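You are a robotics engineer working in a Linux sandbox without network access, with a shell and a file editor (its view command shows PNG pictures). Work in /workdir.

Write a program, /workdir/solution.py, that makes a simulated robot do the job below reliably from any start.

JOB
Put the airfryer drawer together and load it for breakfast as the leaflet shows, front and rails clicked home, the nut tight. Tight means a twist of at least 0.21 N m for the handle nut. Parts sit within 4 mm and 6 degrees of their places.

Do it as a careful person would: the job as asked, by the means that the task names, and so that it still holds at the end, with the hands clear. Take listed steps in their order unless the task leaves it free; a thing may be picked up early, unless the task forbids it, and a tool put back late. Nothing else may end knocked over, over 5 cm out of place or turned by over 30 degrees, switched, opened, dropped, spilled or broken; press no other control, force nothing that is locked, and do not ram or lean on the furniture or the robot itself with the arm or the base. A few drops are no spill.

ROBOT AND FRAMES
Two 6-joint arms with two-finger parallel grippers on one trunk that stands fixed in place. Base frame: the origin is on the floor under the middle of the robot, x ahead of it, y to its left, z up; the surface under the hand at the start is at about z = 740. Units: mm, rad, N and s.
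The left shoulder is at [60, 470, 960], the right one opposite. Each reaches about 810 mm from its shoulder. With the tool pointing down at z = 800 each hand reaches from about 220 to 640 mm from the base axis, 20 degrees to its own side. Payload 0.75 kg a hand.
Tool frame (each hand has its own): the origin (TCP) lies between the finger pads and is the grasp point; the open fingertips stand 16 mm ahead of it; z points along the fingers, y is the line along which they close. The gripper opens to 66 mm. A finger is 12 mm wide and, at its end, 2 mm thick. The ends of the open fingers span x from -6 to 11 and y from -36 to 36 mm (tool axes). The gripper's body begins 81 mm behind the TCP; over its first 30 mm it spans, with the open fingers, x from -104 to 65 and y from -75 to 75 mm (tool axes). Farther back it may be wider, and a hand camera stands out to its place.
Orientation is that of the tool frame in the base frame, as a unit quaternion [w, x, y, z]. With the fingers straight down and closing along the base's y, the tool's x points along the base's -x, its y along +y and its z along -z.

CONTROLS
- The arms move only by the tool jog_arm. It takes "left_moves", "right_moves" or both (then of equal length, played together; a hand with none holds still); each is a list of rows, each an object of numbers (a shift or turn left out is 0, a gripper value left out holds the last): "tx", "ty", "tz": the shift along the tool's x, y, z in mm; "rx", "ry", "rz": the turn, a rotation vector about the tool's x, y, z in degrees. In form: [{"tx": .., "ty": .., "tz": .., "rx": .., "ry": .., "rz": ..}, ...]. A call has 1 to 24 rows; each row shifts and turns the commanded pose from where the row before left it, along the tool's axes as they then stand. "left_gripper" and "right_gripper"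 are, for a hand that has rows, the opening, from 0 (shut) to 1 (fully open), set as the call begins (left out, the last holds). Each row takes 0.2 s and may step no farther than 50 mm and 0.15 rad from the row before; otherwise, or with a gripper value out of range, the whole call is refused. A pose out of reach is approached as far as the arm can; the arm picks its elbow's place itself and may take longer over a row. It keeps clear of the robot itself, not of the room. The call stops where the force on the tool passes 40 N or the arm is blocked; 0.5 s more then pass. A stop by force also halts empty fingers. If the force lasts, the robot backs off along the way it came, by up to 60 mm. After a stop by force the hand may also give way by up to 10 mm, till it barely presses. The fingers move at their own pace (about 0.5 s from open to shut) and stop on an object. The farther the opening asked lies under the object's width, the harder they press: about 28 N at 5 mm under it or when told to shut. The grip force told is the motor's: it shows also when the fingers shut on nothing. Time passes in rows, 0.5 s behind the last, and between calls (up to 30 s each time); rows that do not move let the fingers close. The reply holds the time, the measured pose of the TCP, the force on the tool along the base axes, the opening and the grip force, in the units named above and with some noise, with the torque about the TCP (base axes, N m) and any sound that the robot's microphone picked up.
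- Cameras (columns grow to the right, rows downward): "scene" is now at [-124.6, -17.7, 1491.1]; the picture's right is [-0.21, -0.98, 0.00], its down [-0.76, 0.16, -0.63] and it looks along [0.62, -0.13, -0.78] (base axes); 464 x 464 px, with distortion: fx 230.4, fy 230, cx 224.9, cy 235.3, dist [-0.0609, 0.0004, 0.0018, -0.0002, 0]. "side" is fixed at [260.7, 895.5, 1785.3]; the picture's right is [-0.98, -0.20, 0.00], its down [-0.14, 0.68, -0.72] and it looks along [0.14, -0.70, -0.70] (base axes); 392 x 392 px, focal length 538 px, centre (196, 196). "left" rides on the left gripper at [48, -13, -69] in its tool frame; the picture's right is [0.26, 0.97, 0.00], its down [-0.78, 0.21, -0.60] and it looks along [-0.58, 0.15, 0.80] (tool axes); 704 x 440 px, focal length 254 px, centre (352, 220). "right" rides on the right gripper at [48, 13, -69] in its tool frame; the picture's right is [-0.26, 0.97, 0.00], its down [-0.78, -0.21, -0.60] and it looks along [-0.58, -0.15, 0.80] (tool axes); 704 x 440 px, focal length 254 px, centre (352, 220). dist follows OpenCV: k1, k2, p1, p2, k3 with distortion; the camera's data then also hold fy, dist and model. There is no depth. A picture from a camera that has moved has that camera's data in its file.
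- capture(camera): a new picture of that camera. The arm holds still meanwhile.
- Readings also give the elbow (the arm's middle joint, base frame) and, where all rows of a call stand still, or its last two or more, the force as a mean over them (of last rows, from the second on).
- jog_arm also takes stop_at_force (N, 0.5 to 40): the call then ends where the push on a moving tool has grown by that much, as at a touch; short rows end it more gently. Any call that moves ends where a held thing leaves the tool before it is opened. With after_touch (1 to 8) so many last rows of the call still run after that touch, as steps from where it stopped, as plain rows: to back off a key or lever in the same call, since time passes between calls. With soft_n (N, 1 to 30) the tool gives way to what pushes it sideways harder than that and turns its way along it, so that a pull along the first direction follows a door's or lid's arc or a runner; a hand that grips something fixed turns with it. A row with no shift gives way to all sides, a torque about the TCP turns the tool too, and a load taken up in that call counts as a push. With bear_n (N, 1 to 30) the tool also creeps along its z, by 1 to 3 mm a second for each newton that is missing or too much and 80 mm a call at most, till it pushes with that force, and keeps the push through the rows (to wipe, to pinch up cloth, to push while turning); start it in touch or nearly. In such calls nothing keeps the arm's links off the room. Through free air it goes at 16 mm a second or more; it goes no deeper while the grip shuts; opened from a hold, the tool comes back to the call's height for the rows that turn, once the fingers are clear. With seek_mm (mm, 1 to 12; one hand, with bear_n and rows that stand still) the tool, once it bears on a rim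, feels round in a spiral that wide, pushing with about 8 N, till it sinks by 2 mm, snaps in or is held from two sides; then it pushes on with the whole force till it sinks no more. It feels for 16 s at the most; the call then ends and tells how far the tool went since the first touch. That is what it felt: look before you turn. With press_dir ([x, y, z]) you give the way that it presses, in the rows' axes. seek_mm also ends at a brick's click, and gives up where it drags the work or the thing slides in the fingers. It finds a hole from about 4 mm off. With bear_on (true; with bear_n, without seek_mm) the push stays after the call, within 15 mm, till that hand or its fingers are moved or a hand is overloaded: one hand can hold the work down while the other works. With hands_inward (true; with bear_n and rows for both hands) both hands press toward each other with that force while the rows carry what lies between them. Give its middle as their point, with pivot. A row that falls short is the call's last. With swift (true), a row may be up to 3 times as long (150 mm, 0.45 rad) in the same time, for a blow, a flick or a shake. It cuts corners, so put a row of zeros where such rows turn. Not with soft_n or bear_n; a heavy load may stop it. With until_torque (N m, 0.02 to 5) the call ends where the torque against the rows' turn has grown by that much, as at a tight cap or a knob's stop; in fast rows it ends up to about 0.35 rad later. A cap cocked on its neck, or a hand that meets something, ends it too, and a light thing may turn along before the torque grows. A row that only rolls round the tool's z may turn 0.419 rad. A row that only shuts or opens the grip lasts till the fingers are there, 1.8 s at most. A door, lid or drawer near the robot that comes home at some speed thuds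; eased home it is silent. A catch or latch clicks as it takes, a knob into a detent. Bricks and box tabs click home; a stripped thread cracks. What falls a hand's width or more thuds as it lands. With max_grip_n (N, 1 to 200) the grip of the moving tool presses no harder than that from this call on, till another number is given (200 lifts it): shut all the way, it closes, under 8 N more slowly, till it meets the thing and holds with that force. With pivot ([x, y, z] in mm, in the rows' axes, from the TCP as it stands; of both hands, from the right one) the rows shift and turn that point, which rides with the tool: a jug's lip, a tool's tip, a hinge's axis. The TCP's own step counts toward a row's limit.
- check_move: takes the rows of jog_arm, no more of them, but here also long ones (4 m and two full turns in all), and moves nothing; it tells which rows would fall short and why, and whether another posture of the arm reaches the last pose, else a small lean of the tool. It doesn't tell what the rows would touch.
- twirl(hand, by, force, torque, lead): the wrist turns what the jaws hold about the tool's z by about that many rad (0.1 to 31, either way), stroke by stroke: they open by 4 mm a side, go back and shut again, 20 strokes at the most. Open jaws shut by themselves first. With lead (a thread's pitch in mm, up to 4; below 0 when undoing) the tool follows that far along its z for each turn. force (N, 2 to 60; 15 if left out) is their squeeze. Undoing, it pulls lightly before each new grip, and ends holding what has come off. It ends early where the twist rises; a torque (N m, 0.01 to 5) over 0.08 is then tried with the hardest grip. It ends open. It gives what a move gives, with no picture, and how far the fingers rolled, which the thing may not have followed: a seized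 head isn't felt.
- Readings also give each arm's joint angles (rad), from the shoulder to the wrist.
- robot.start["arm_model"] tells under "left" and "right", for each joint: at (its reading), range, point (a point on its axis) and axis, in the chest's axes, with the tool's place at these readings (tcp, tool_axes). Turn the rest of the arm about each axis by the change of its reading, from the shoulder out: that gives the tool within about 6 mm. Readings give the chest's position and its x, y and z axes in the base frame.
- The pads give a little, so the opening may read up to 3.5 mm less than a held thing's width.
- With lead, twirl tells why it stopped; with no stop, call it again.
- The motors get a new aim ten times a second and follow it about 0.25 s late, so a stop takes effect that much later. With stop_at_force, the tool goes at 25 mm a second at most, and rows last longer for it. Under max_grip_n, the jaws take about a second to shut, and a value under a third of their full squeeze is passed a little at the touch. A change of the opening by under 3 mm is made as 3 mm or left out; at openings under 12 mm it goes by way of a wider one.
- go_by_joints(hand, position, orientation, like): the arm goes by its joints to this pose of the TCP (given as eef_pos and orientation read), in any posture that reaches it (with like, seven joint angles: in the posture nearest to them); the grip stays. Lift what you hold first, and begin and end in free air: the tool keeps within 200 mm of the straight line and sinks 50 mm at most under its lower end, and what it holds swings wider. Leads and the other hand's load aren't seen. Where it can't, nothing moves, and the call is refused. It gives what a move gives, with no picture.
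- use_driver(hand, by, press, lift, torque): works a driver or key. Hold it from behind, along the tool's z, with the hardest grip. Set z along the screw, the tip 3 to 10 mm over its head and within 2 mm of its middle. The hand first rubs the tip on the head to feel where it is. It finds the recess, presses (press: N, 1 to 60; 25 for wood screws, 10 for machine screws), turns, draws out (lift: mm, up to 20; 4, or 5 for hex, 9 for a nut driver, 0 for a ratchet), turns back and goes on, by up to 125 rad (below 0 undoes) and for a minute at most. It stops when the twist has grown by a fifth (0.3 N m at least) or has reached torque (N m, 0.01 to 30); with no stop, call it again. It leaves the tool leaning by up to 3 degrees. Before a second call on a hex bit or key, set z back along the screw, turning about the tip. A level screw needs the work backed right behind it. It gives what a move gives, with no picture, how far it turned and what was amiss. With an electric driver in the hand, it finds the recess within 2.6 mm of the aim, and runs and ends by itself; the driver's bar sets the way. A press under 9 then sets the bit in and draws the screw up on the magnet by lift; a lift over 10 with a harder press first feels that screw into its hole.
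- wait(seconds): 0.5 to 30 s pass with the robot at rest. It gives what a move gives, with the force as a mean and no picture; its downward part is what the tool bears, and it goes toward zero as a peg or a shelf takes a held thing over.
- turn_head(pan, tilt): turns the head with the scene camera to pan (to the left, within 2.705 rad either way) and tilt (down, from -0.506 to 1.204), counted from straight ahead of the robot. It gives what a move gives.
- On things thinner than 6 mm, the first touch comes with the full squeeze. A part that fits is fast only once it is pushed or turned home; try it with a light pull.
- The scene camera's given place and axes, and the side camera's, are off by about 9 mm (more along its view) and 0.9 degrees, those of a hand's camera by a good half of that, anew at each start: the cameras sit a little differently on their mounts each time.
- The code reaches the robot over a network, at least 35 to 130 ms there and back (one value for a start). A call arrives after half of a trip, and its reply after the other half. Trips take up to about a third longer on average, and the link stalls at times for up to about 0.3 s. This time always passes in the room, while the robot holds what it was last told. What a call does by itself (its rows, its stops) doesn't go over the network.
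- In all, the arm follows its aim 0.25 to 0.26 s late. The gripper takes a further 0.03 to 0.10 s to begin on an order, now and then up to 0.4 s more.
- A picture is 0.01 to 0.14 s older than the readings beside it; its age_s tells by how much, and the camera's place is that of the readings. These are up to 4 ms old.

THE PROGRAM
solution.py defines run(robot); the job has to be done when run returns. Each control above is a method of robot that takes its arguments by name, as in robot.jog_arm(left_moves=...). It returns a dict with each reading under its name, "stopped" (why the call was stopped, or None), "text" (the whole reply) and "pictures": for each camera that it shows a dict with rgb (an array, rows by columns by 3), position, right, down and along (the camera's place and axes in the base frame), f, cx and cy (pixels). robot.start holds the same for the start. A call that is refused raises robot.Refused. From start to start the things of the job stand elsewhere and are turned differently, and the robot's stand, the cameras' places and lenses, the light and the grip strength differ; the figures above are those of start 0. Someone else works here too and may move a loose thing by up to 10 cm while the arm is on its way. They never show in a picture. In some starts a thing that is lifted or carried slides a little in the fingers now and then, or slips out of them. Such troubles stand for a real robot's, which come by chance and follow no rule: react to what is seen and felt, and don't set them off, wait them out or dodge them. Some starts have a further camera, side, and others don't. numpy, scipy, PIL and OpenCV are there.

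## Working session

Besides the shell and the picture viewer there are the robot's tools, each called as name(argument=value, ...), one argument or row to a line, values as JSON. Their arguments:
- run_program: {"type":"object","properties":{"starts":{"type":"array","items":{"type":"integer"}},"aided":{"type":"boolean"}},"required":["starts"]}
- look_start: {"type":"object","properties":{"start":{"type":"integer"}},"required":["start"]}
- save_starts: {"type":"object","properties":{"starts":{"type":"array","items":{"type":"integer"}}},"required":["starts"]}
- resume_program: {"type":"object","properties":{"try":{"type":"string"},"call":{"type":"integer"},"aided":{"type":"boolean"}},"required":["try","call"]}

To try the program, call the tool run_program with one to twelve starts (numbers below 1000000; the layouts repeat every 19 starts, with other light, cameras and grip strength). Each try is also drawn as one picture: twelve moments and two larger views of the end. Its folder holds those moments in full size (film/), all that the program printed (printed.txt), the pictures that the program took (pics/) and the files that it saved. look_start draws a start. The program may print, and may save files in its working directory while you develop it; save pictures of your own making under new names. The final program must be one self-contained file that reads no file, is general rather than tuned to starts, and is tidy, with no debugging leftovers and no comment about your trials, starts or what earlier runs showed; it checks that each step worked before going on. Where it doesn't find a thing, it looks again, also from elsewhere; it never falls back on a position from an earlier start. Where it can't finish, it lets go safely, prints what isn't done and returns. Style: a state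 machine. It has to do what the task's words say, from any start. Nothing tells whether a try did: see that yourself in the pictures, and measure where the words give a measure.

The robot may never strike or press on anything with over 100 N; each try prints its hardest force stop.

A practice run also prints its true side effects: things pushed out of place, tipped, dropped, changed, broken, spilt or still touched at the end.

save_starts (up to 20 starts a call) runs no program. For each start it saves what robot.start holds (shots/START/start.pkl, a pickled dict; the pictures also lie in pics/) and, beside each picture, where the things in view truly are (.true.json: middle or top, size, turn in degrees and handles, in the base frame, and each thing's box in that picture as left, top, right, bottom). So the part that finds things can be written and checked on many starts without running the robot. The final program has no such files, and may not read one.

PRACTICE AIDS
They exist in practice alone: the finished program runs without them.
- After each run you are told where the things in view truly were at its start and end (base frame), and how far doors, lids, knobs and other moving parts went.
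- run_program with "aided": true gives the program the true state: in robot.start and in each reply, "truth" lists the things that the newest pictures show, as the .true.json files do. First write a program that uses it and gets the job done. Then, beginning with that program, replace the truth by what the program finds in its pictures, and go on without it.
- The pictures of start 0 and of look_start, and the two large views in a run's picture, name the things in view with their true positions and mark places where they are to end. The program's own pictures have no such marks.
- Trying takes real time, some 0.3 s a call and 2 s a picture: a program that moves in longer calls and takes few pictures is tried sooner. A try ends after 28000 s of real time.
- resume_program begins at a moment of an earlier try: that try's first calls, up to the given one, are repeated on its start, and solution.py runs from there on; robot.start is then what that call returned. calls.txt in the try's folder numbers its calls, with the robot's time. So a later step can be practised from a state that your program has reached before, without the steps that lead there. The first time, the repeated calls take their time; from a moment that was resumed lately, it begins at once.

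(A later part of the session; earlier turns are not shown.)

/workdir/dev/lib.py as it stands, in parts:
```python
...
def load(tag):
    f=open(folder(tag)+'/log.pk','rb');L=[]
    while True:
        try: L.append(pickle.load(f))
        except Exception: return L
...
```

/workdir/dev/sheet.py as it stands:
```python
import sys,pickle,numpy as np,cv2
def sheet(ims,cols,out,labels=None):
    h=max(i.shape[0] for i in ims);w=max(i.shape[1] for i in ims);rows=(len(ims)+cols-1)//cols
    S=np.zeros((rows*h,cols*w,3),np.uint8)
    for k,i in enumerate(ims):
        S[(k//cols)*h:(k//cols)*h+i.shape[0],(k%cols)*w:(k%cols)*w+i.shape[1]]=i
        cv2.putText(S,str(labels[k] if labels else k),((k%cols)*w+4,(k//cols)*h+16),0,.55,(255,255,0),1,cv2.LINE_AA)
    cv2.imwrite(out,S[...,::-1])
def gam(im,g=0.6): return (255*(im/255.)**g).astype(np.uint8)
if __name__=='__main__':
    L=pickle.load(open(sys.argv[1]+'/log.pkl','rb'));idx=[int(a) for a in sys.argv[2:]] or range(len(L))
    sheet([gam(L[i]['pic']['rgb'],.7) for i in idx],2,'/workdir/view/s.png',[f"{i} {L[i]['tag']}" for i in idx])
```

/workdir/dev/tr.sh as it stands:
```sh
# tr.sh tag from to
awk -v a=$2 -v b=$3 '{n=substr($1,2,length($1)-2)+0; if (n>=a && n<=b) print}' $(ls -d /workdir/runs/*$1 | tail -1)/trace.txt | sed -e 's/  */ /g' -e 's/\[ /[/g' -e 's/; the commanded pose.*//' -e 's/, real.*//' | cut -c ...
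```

```bash
cd /workdir && cat dev/tmp.py; cat dev/stop.txt; cat dev/resume.txt; sh dev/tr.sh 026_start0 585 720 170 | head -70
```

```text
from lib import *
from scipy.optimize import minimize
def mk(p):
    r0,r1,r2,r3,r4,ri,h=p
    s=Shape(3.)
    prof=[(r0,0),(r1,20),(r2,27),(r3,34),(r4,h)]
    s.block(lathe((r0,0),(r1,20))).block(lathe(*prof[1:3])).block(lathe(*prof[2:4])).block(lathe(*prof[3:5]))
    for a,b in zip(prof,prof[1:]):
        for A,B,n1,n2 in hull_edges(lathe(a,b)):
            if abs(A[2]-B[2])>1: s._sample(A,B,n1,n2,0,0,1.)
            elif A[2]<.1: s._sample(A,B,n1,n2,0,0,1.)
            elif A[2]>h-.1: s._sample(A,B,n1,n2,.5,0,1.)
    return s.mark(ring(ri,h)).done()
data=[]
for tag,ns in (('026_start0',(598,600,608,611,652,664,666)),('026_start2',(642,644,654,657,700,702))):
    R=Replay(tag);C=R.captures()
    for n in ns:
        n=max(c for c in C if c<=n);w,p=R.at(n);track(w,p)
        for m in w.moulds:
            if w.in_view(p,m).weight.sum()>35: data.append((w,p,m,w.known.x.copy(),w.known.P.copy()))
print(len(data))
def score(par,show=False):
    s=mk(par);out=[];ims=[]
    for w,p,m,x,P in data:
        w.known.x,w.known.P=x.copy(),P.copy();m.shape=s;m.loosen(spread((1,1,1 if m.carried else .3),2. if m.carried else .5))
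        out.append(fit(w.known,p,{m:w.in_view(p,m)},doubt=1.5)[m])
        if show:
            X=apply(inv(p.camera.T),m.middle);ims.append(overlay(w,p,2.6,p.project(X),(400,340),g=.6,things=[m]))
    if show: sheet(ims[:12],4,'/workdir/view/s.png');print(np.round(out,2))
    return -np.mean(out)
p0=np.array([18.8,19,20.2,22.2,24.1,21.2,40]);print(score(p0))
r=minimize(score,p0,method='Nelder-Mead',options=dict(maxfev=160,initial_simplex=np.vstack([p0,p0+np.eye(7)*.5])));print(r.x,r.fun);score(r.x,True)
job.troubles>=4 or spy.n>1100
[586] look r pan:0.80/55 plate:0.74/80 seat [-0.1 -0.9 22.4] rot[-0.1 -0. 0.2]
[587] look l plate:0.77/145 seat [1. -1. 22.8] rot[-0.1 -0.2 0.1] grip [0.2 -0.1 0.1] rot[0. 0.2 -0.1] w9.4
[589] look l plate:0.78/146 seat [0.6 -0.3 1.1] rot[-0.2 -0.2 0.1] grip [0.2 -0.1 0.1] rot[-0. 0.3 -0.1] w9.4
[591] == check (1075 s
[592] look r pan:0.80/61 plate:0.78/68 
[593] look l pan:0.84/52 plate:0.82/156 
[593] sits plate [-0.3 1.2 1. ] rot[0.2 -0.1 0.1]
[593] == fetch teal mould cost 1.1 left tilt -20 at [-10.5 -18.2 33. ] final (1075 s
[598] look l mould:0.54/37 mould:0.62/44 
[600] look l mould:0.57/59 mould:0.45/47 
[606] closed 3.5 [-0.5 -0. -0.5] rot[-0. 0. -0.]
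[608] look l mould:0.55/64 mould:0.56/59 grip [0. -2. 0.1] rot[-9.1 2.9 0.8] w3.1
[608] == fit_in teal mould (1104 s
[611] look l pan:0.86/36 plate:0.79/100 mould:0.54/60 seat [8.9 -18.2 38.1] rot[-0.5 -0.1 -0.2] grip [-0.2 -2.1 0.3] rot[-8.8 3. 0.8] w3.1
[611] vagueness 0.40
[615] look l plate:0.80/94 mould:0.55/59 seat [2.7 -7.4 16.8] rot[-0.2 -0.2 -0.2] grip [-0.4 -2.1 0.3] rot[-8.7 2.8 0.9] w3.1
[619] look l plate:0.81/94 mould:0.55/59 seat [2.1 -7.4 16.6] rot[-0. 0.3 0.1] grip [-0.5 -2. 0.5] rot[-8.3 3. 1. ] w3.1
[623] look l plate:0.81/94 mould:0.52/59 seat [2.5 -6.1 16.4] rot[0.4 -0.3 -0.9] grip [-0.6 -2. 0.1] rot[-8.2 2.4 1. ] w3.1
[623] !! fit_in: the teal mould does not come into line with its seat
[623] == recover (1130 s
[624] look l plate:0.81/94 mould:0.56/60 seat [2.2 -6.3 16.6] rot[0.2 0. -0.8] grip [-0.6 -2. 0.5] rot[-7.8 2.6 0.9] w3.1
[626] look l plate:0.80/97 mould:0.53/60 seat [4.8 -9.1 18. ] rot[2.3 -2.9 -3.8] grip [-0.5 -2.9 0.9] rot[-12.8 1.5 0.7] w3.1
[627] == think_again (1137 s
[627] == fit_in teal mould (1137 s
[629] look l plate:0.77/108 mould:0.60/60 seat [1.1 -23.9 17.6] rot[1.1 2.5 1. ] grip [0. -2.7 0.8] rot[-12.9 5.1 1.5] w3.5
[629] vagueness 0.38
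[633] look l plate:0.78/105 mould:0.56/57 seat [1.1 -23.5 16.6] rot[-0.6 0.4 -0.7] grip [0.1 -2.5 1. ] rot[-11.4 4.3 1. ] w3.5
[637] look l plate:0.77/103 mould:0.58/58 seat [1. -21.5 16.6] rot[-0.3 0.3 -1.3] grip [0.2 -2.3 1.2] rot[-10.6 3.4 0.5] w3.1
[638] jog_arm: stopped in row 3 (left hand): the force on the tool passed its limit at 47 N (the readings are from after the 
[639] look l plate:0.78/102 mould:0.58/59 seat [1.2 -20.6 16.3] rot[-0.1 -0.1 -1.9] grip [0.4 -2.3 0.5] rot[-10.8 2.7 0.5] w3.1
[639] !! fit_in: the teal mould does not come into line with its seat
[639] == recover (1155 s
[640] look l plate:0.76/103 mould:0.57/59 seat [0.7 -20.9 16.5] rot[-0.5 0.6 -1.8] grip [0.4 -2.2 0.9] rot[-10. 3. 0.4] w3.1
[642] look l plate:0.78/101 mould:0.56/60 seat [0.6 -18.7 16.5] rot[-1.2 0.8 -2.2] grip [0.3 -2.2 1. ] rot[-9.8 3.1 0. ] w3.1
[643] == think_again (1161 s
[643] == set_down teal mould (1161 s
[646] look l mould:0.50/60 rail:0.80/29 grip [0.4 -2.2 0.6] rot[-9.6 3.1 0.1] w3.1
[650] look l mould:0.50/60 rail:0.79/26 grip [0.8 -2.5 1.2] rot[-11.2 2.1 0.1] w3.1
[654] look l mould:0.50/59 rail:0.81/30 grip [0.6 -2.3 1.4] rot[-10.3 0.7 -0.3] w3.1
[658] look l board:0.84/38 mould:0.57/54 rail:0.81/57 
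[658] == fetch teal mould cost 1.1 left tilt -20 at [-10.5 -18.2 33. ] final (1188 s
[662] look l board:0.85/42 mould:0.60/41 rail:0.77/46 
[664] look l board:0.85/31 mould:0.53/54 
[671] closed 3.5 [0.4 0. -0.2] rot[0. 0.4 0. ]
[673] look l board:0.85/31 mould:0.47/64 grip [0.8 -1.9 1.1] rot[-8.5 0.8 1.1] w3.5
[673] == fit_in teal mould (1211 s
[675] look l pan:0.85/35 plate:0.82/94 mould:0.52/60 seat [-0.6 -20.4 39.3] rot[0.2 1.7 1.5] grip [0.5 -1.9 1.5] rot[-8.8 0.8 1.2] w3.5
[675] vagueness 0.41
[679] look l plate:0.82/96 mould:0.56/60 seat [-3.2 -11.1 16.7] rot[-0.2 0.9 1. ] grip [0.4 -2. 1.7] rot[-8.8 1. 1.2] w3.5
[683] look l plate:0.82/94 mould:0.56/61 seat [-2.5 -11. 16.6] rot[-0.1 0.5 -0.3] grip [0.4 -2.1 1.7] rot[-9. 0.9 1. ] w3.1
[687] look l plate:0.84/93 mould:0.56/61 seat [-2.2 -10.6 16.6] rot[0.7 0.2 -0.7] grip [0.6 -2.1 1.5] rot[-9.6 0.9 1.1] w3.5
[687] !! fit_in: the teal mould does not come into line with its seat
[687] == recover (1234 s
[688] look l plate:0.83/95 mould:0.55/60 seat [-2.1 -10.6 16.7] rot[0.7 0.1 -1. ] grip [0.6 -2.2 1.6] rot[-9.8 0.9 0.8] w3.5
[690] look l plate:0.79/99 mould:0.56/61 seat [-0.1 -16.6 16.6] rot[-0.1 0.1 -2.4] grip [0.9 -2.3 1.6] rot[-11.1 1.7 0.7] w3.5
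[691] == think_again (1242 s
[691] == fit_in teal mould (1242 s
[693] look l plate:0.74/111 mould:0.54/61 seat [2.3 -27.7 16.5] rot[-0.8 0.6 -0.2] grip [0.9 -2.4 1.8] rot[-12. 2.9 0.6] w3.5
[693] vagueness 0.37
[697] look l plate:0.74/110 mould:0.58/60 seat [2.6 -26.3 16.4] rot[0.1 0.5 -0.6] grip [0.8 -2.4 1.9] rot[-12. 3.5 0.4] w3.5
[701] look l plate:0.73/110 mould:0.54/59 seat [2.6 -25.9 16.5] rot[0.2 0.6 -1.6] grip [1. -2.5 2.2] rot[-12. 4.1 0.4] w3.5
[703] jog_arm: stopped in row 2 (left hand): the force on the tool passed its limit at 40 N (the readings are from after the 
[704] look l plate:0.73/109 mould:0.58/57 seat [2.7 -24.9 16.4] rot[-0.1 0.7 -2.7] grip [1.1 -2.2 2.8] rot[-11.1 3.9 0. ] w3.1
[704] !! fit_in: the teal mould does not come into line with its seat
[704] == recover (1261 scat: dev/resume.txt: No such file or directory
```

View /workdir/start0/pics/000_scene.png

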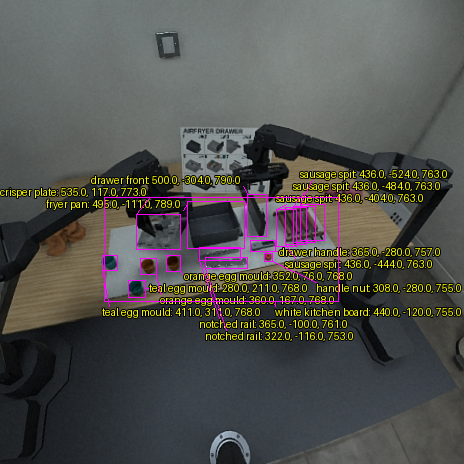

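```bash
cd /workdir && cat dev/leaf.py; ls view | head -50; ls runs | tail -5; cat runs/026_start0/printed.txt | tail -5; python3 -c "
import json
d=json.load(open('shots/0/pics/000_scene.true.json'))
print(d.keys())
for t in d['things'][:4]: print(t)
"
```

```text
from ex import *
from sheet import *
L=pickle.load(open(sys.argv[1]+'/log.pkl','rb'))
c=np.array([807,-234,873.]);u=np.array([np.cos(-105*D),np.sin(-105*D),0]);back=np.array([-u[1],u[0],0])
t=33*D;v=back*np.sin(t)+np.array([0,0,np.cos(t)])
ims=[]
for l in L:
    p=l['pic'];Rc=np.c_[p['right'],p['down'],p['along']];n=np.cross(u,v)
    ray=Rc@[0,-100/254.5,1];ctr=p['position']+ray*((c-p['position'])@n)/(ray@n)
    a,b=np.meshgrid(np.arange(-330,330)/3.,np.arange(-220,220)/3.)
    P=ctr+a[...,None]*u-b[...,None]*v;X=(P-p['position'])@Rc
    ims.append(gam(cv2.remap(p['rgb'],(X[...,0]/X[...,2]*254.5+352).astype('f'),(X[...,1]/X[...,2]*254.5+220).astype('f'),cv2.INTER_CUBIC),.75))
sheet(ims[:6],2,'/workdir/view/s.png');sheet(ims[6:],2,'/workdir/view/s2.png')
a.png
all_scene.png
lay0.png
lay1.png
s.png
s1.png
s2.png
s3.png
t.png
025_start0
025_start14
026_start0
026_start1
026_start2
[623] fit_in: the teal mould does not come into line with its seat
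[639] fit_in: the teal mould does not come into line with its seat
[687] fit_in: the teal mould does not come into line with its seat
[704] fit_in: the teal mould does not come into line with its seat
calls 704 clock 1261 real 837 cpu 125 troubles 4
dict_keys(['time_s', 'things'])
{'name': 'fryer pan', 'centre': [495.0, -111.0, 789.0], 'size': [213.0, 160.0, 83.0], 'yaw': -90.0, 'tilt': 0, 'foot_top_z': [748.0, 831.0], 'box': [187, 201, 244, 248]}
{'name': 'drawer handle', 'centre': [365.0, -280.0, 757.0], 'size': [100.0, 28.0, 18.0], 'yaw': -90.0, 'tilt': 0, 'foot_top_z': [748.0, 766.0], 'box': [250, 240, 275, 251]}
{'name': 'crisper plate', 'centre': [535.0, 117.0, 773.0], 'size': [176.0, 146.0, 50.0], 'yaw': -19.0, 'tilt': 0, 'foot_top_z': [748.0, 798.0], 'box': [136, 214, 180, 249]}
{'name': 'teal egg mould', 'centre': [280.0, 211.0, 768.0], 'size': [48.0, 47.0, 40.0], 'yaw': -127.0, 'tilt': 0, 'foot_top_z': [748.0, 788.0], 'box': [128, 280, 145, 297]}
```

```bash
cd /workdir && ls runs; for d in runs/00*; do echo $d $(ls $d | tr '\n' ' ' | cut -c1-100); done | head -20
```

```text
002_start0
003_start0
004_start0
005_start0
006_start0
006_start1
006_start2
006_start3
006_start4
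006_start5
006_start6
006_start7
007_start0
007_start1
008_start1
008_start2
008_start3
009_start1
010_start100
010_start101
010_start102
010_start103
010_start104
010_start105
010_start106
010_start107
010_start108
010_start109
011_start114
012_start133
012_start135
012_start136
012_start138
012_start140
012_start141
012_start143
012_start144
012_start148
012_start149
012_start150
013_start0
014_start0
015_start0
016_start0
017_start0
018_start0
019_start0
020_start0
021_start0
022_start0
023_start14
024_start14
025_start0
025_start14
026_start0
026_start1
026_start2
runs/002_start0 calls.txt film film.png pics printed.txt solution.py
runs/003_start0 calls.txt film film.png log.pkl pics printed.txt solution.py
runs/004_start0 calls.txt film film.png log.pkl pics printed.txt solution.py
runs/005_start0 calls.txt film film.png log.pkl pics printed.txt solution.py
runs/006_start0 calls.txt film film.png log.pkl pics printed.txt solution.py
runs/006_start1 calls.txt film film.png log.pkl pics printed.txt solution.py
runs/006_start2 calls.txt film film.png log.pkl pics printed.txt solution.py
runs/006_start3 calls.txt film film.png log.pkl pics printed.txt solution.py
runs/006_start4 calls.txt film film.png log.pkl pics printed.txt solution.py
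runs/006_start5 calls.txt film film.png log.pkl pics printed.txt solution.py
runs/006_start6 calls.txt film film.png log.pkl pics printed.txt solution.py
runs/006_start7 calls.txt film film.png log.pkl pics printed.txt solution.py
runs/007_start0 calls.txt film film.png pics printed.txt servo.pkl solution.py
runs/007_start1 calls.txt film film.png pics printed.txt servo.pkl solution.py
runs/008_start1 calls.txt film film.png pics printed.txt servo.pkl solution.py
runs/008_start2 calls.txt film film.png pics printed.txt servo.pkl solution.py
runs/008_start3 calls.txt film film.png pics printed.txt servo.pkl solution.py
runs/009_start1 calls.txt film film.png pics printed.txt servo.pkl solution.py
```

```bash
cd /workdir/dev && python3 leaf.py ../runs/005_start0 2>&1 | tail -3; ls ../runs/005_start0/pics | head -20
```

```text
000_left.json
000_left.png
000_right.json
000_right.png
000_scene.json
000_scene.png
000_side.json
000_side.png
006_right.json
006_right.png
012_right.json
012_right.png
018_right.json
018_right.png
024_right.json
024_right.png
030_right.json
030_right.png
036_right.json
036_right.png
```

View /workdir/view/s.png

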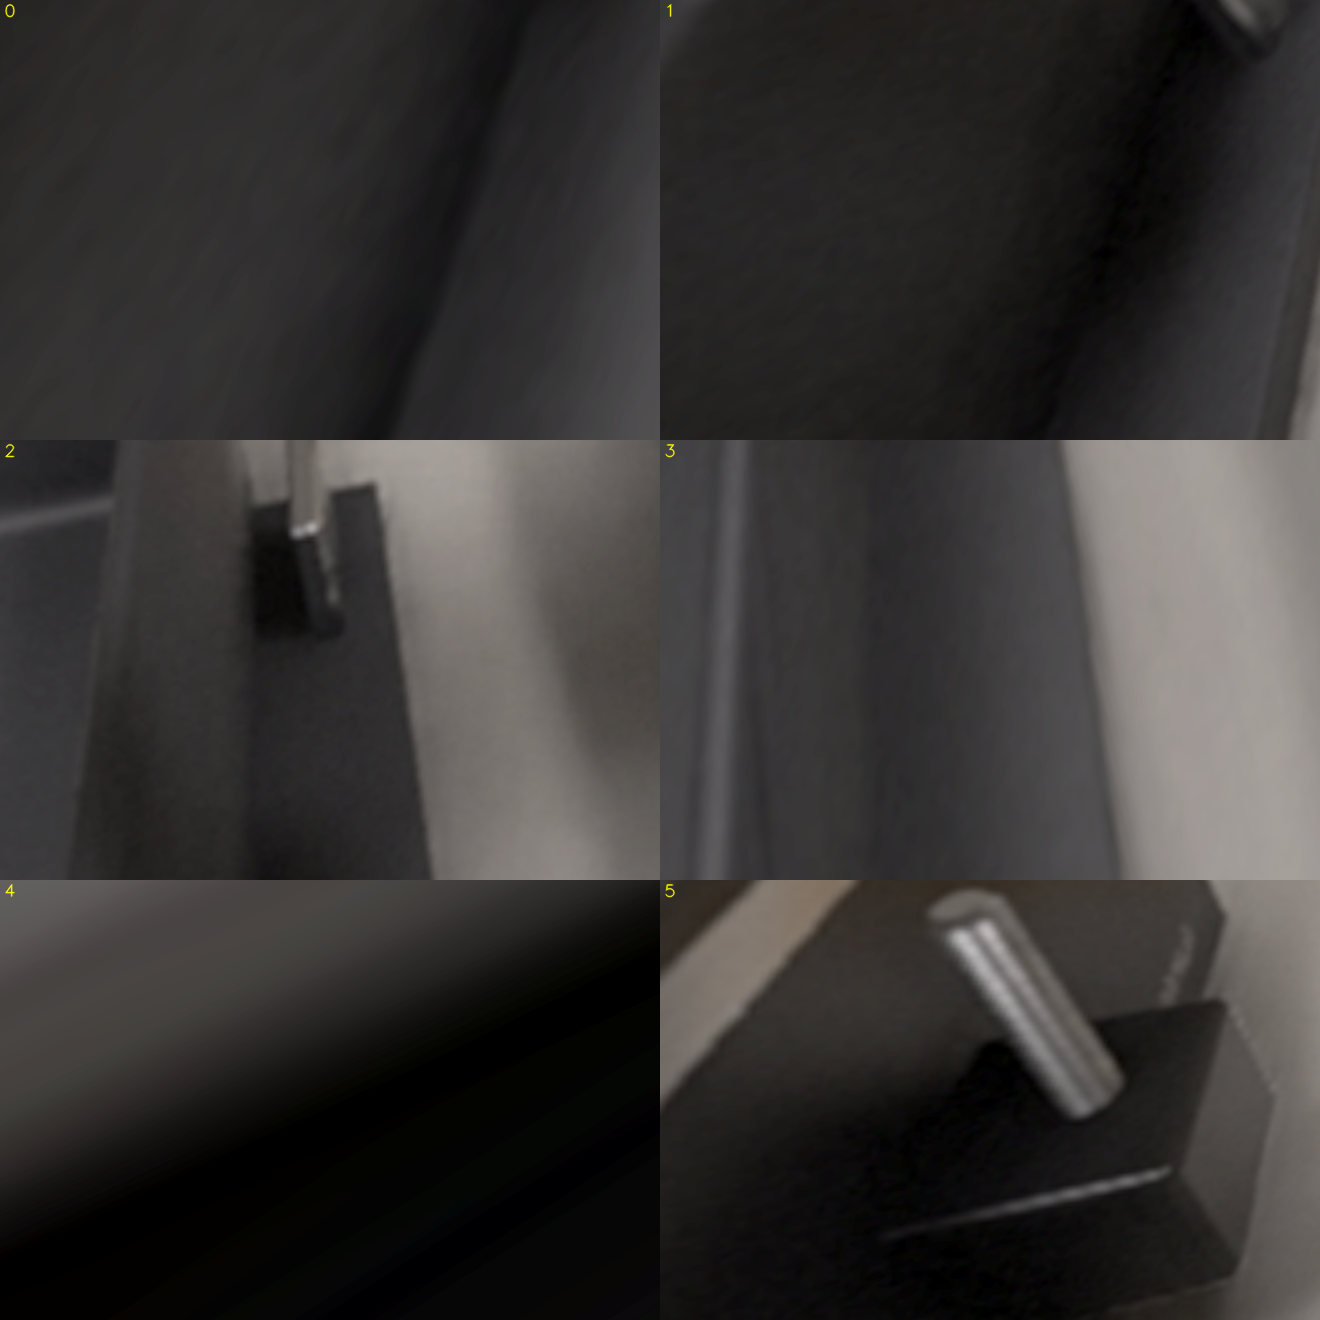

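```bash
cd /workdir/dev && python3 leaf.py ../runs/003_start0 2>&1 | tail -3; python3 -c "
import cv2
a=cv2.imread('../view/s.png');b=cv2.imread('../view/s2.png');print(a.shape,b.shape)
import numpy as np
h=max(a.shape[0],b.shape[0])
cv2.imwrite('../view/s.png',cv2.resize(np.hstack([np.pad(x,((0,h-x.shape[0]),(0,0),(0,0))) for x in (a,b)]),None,fx=.55,fy=.55,interpolation=cv2.INTER_AREA))"
```

```text
  File "/workdir/dev/sheet.py", line 3, in sheet
    h=max(i.shape[0] for i in ims);w=max(i.shape[1] for i in ims);rows=(len(ims)+cols-1)//cols
ValueError: max() iterable argument is empty
(1320, 1320, 3) (5280, 1320, 3)
```

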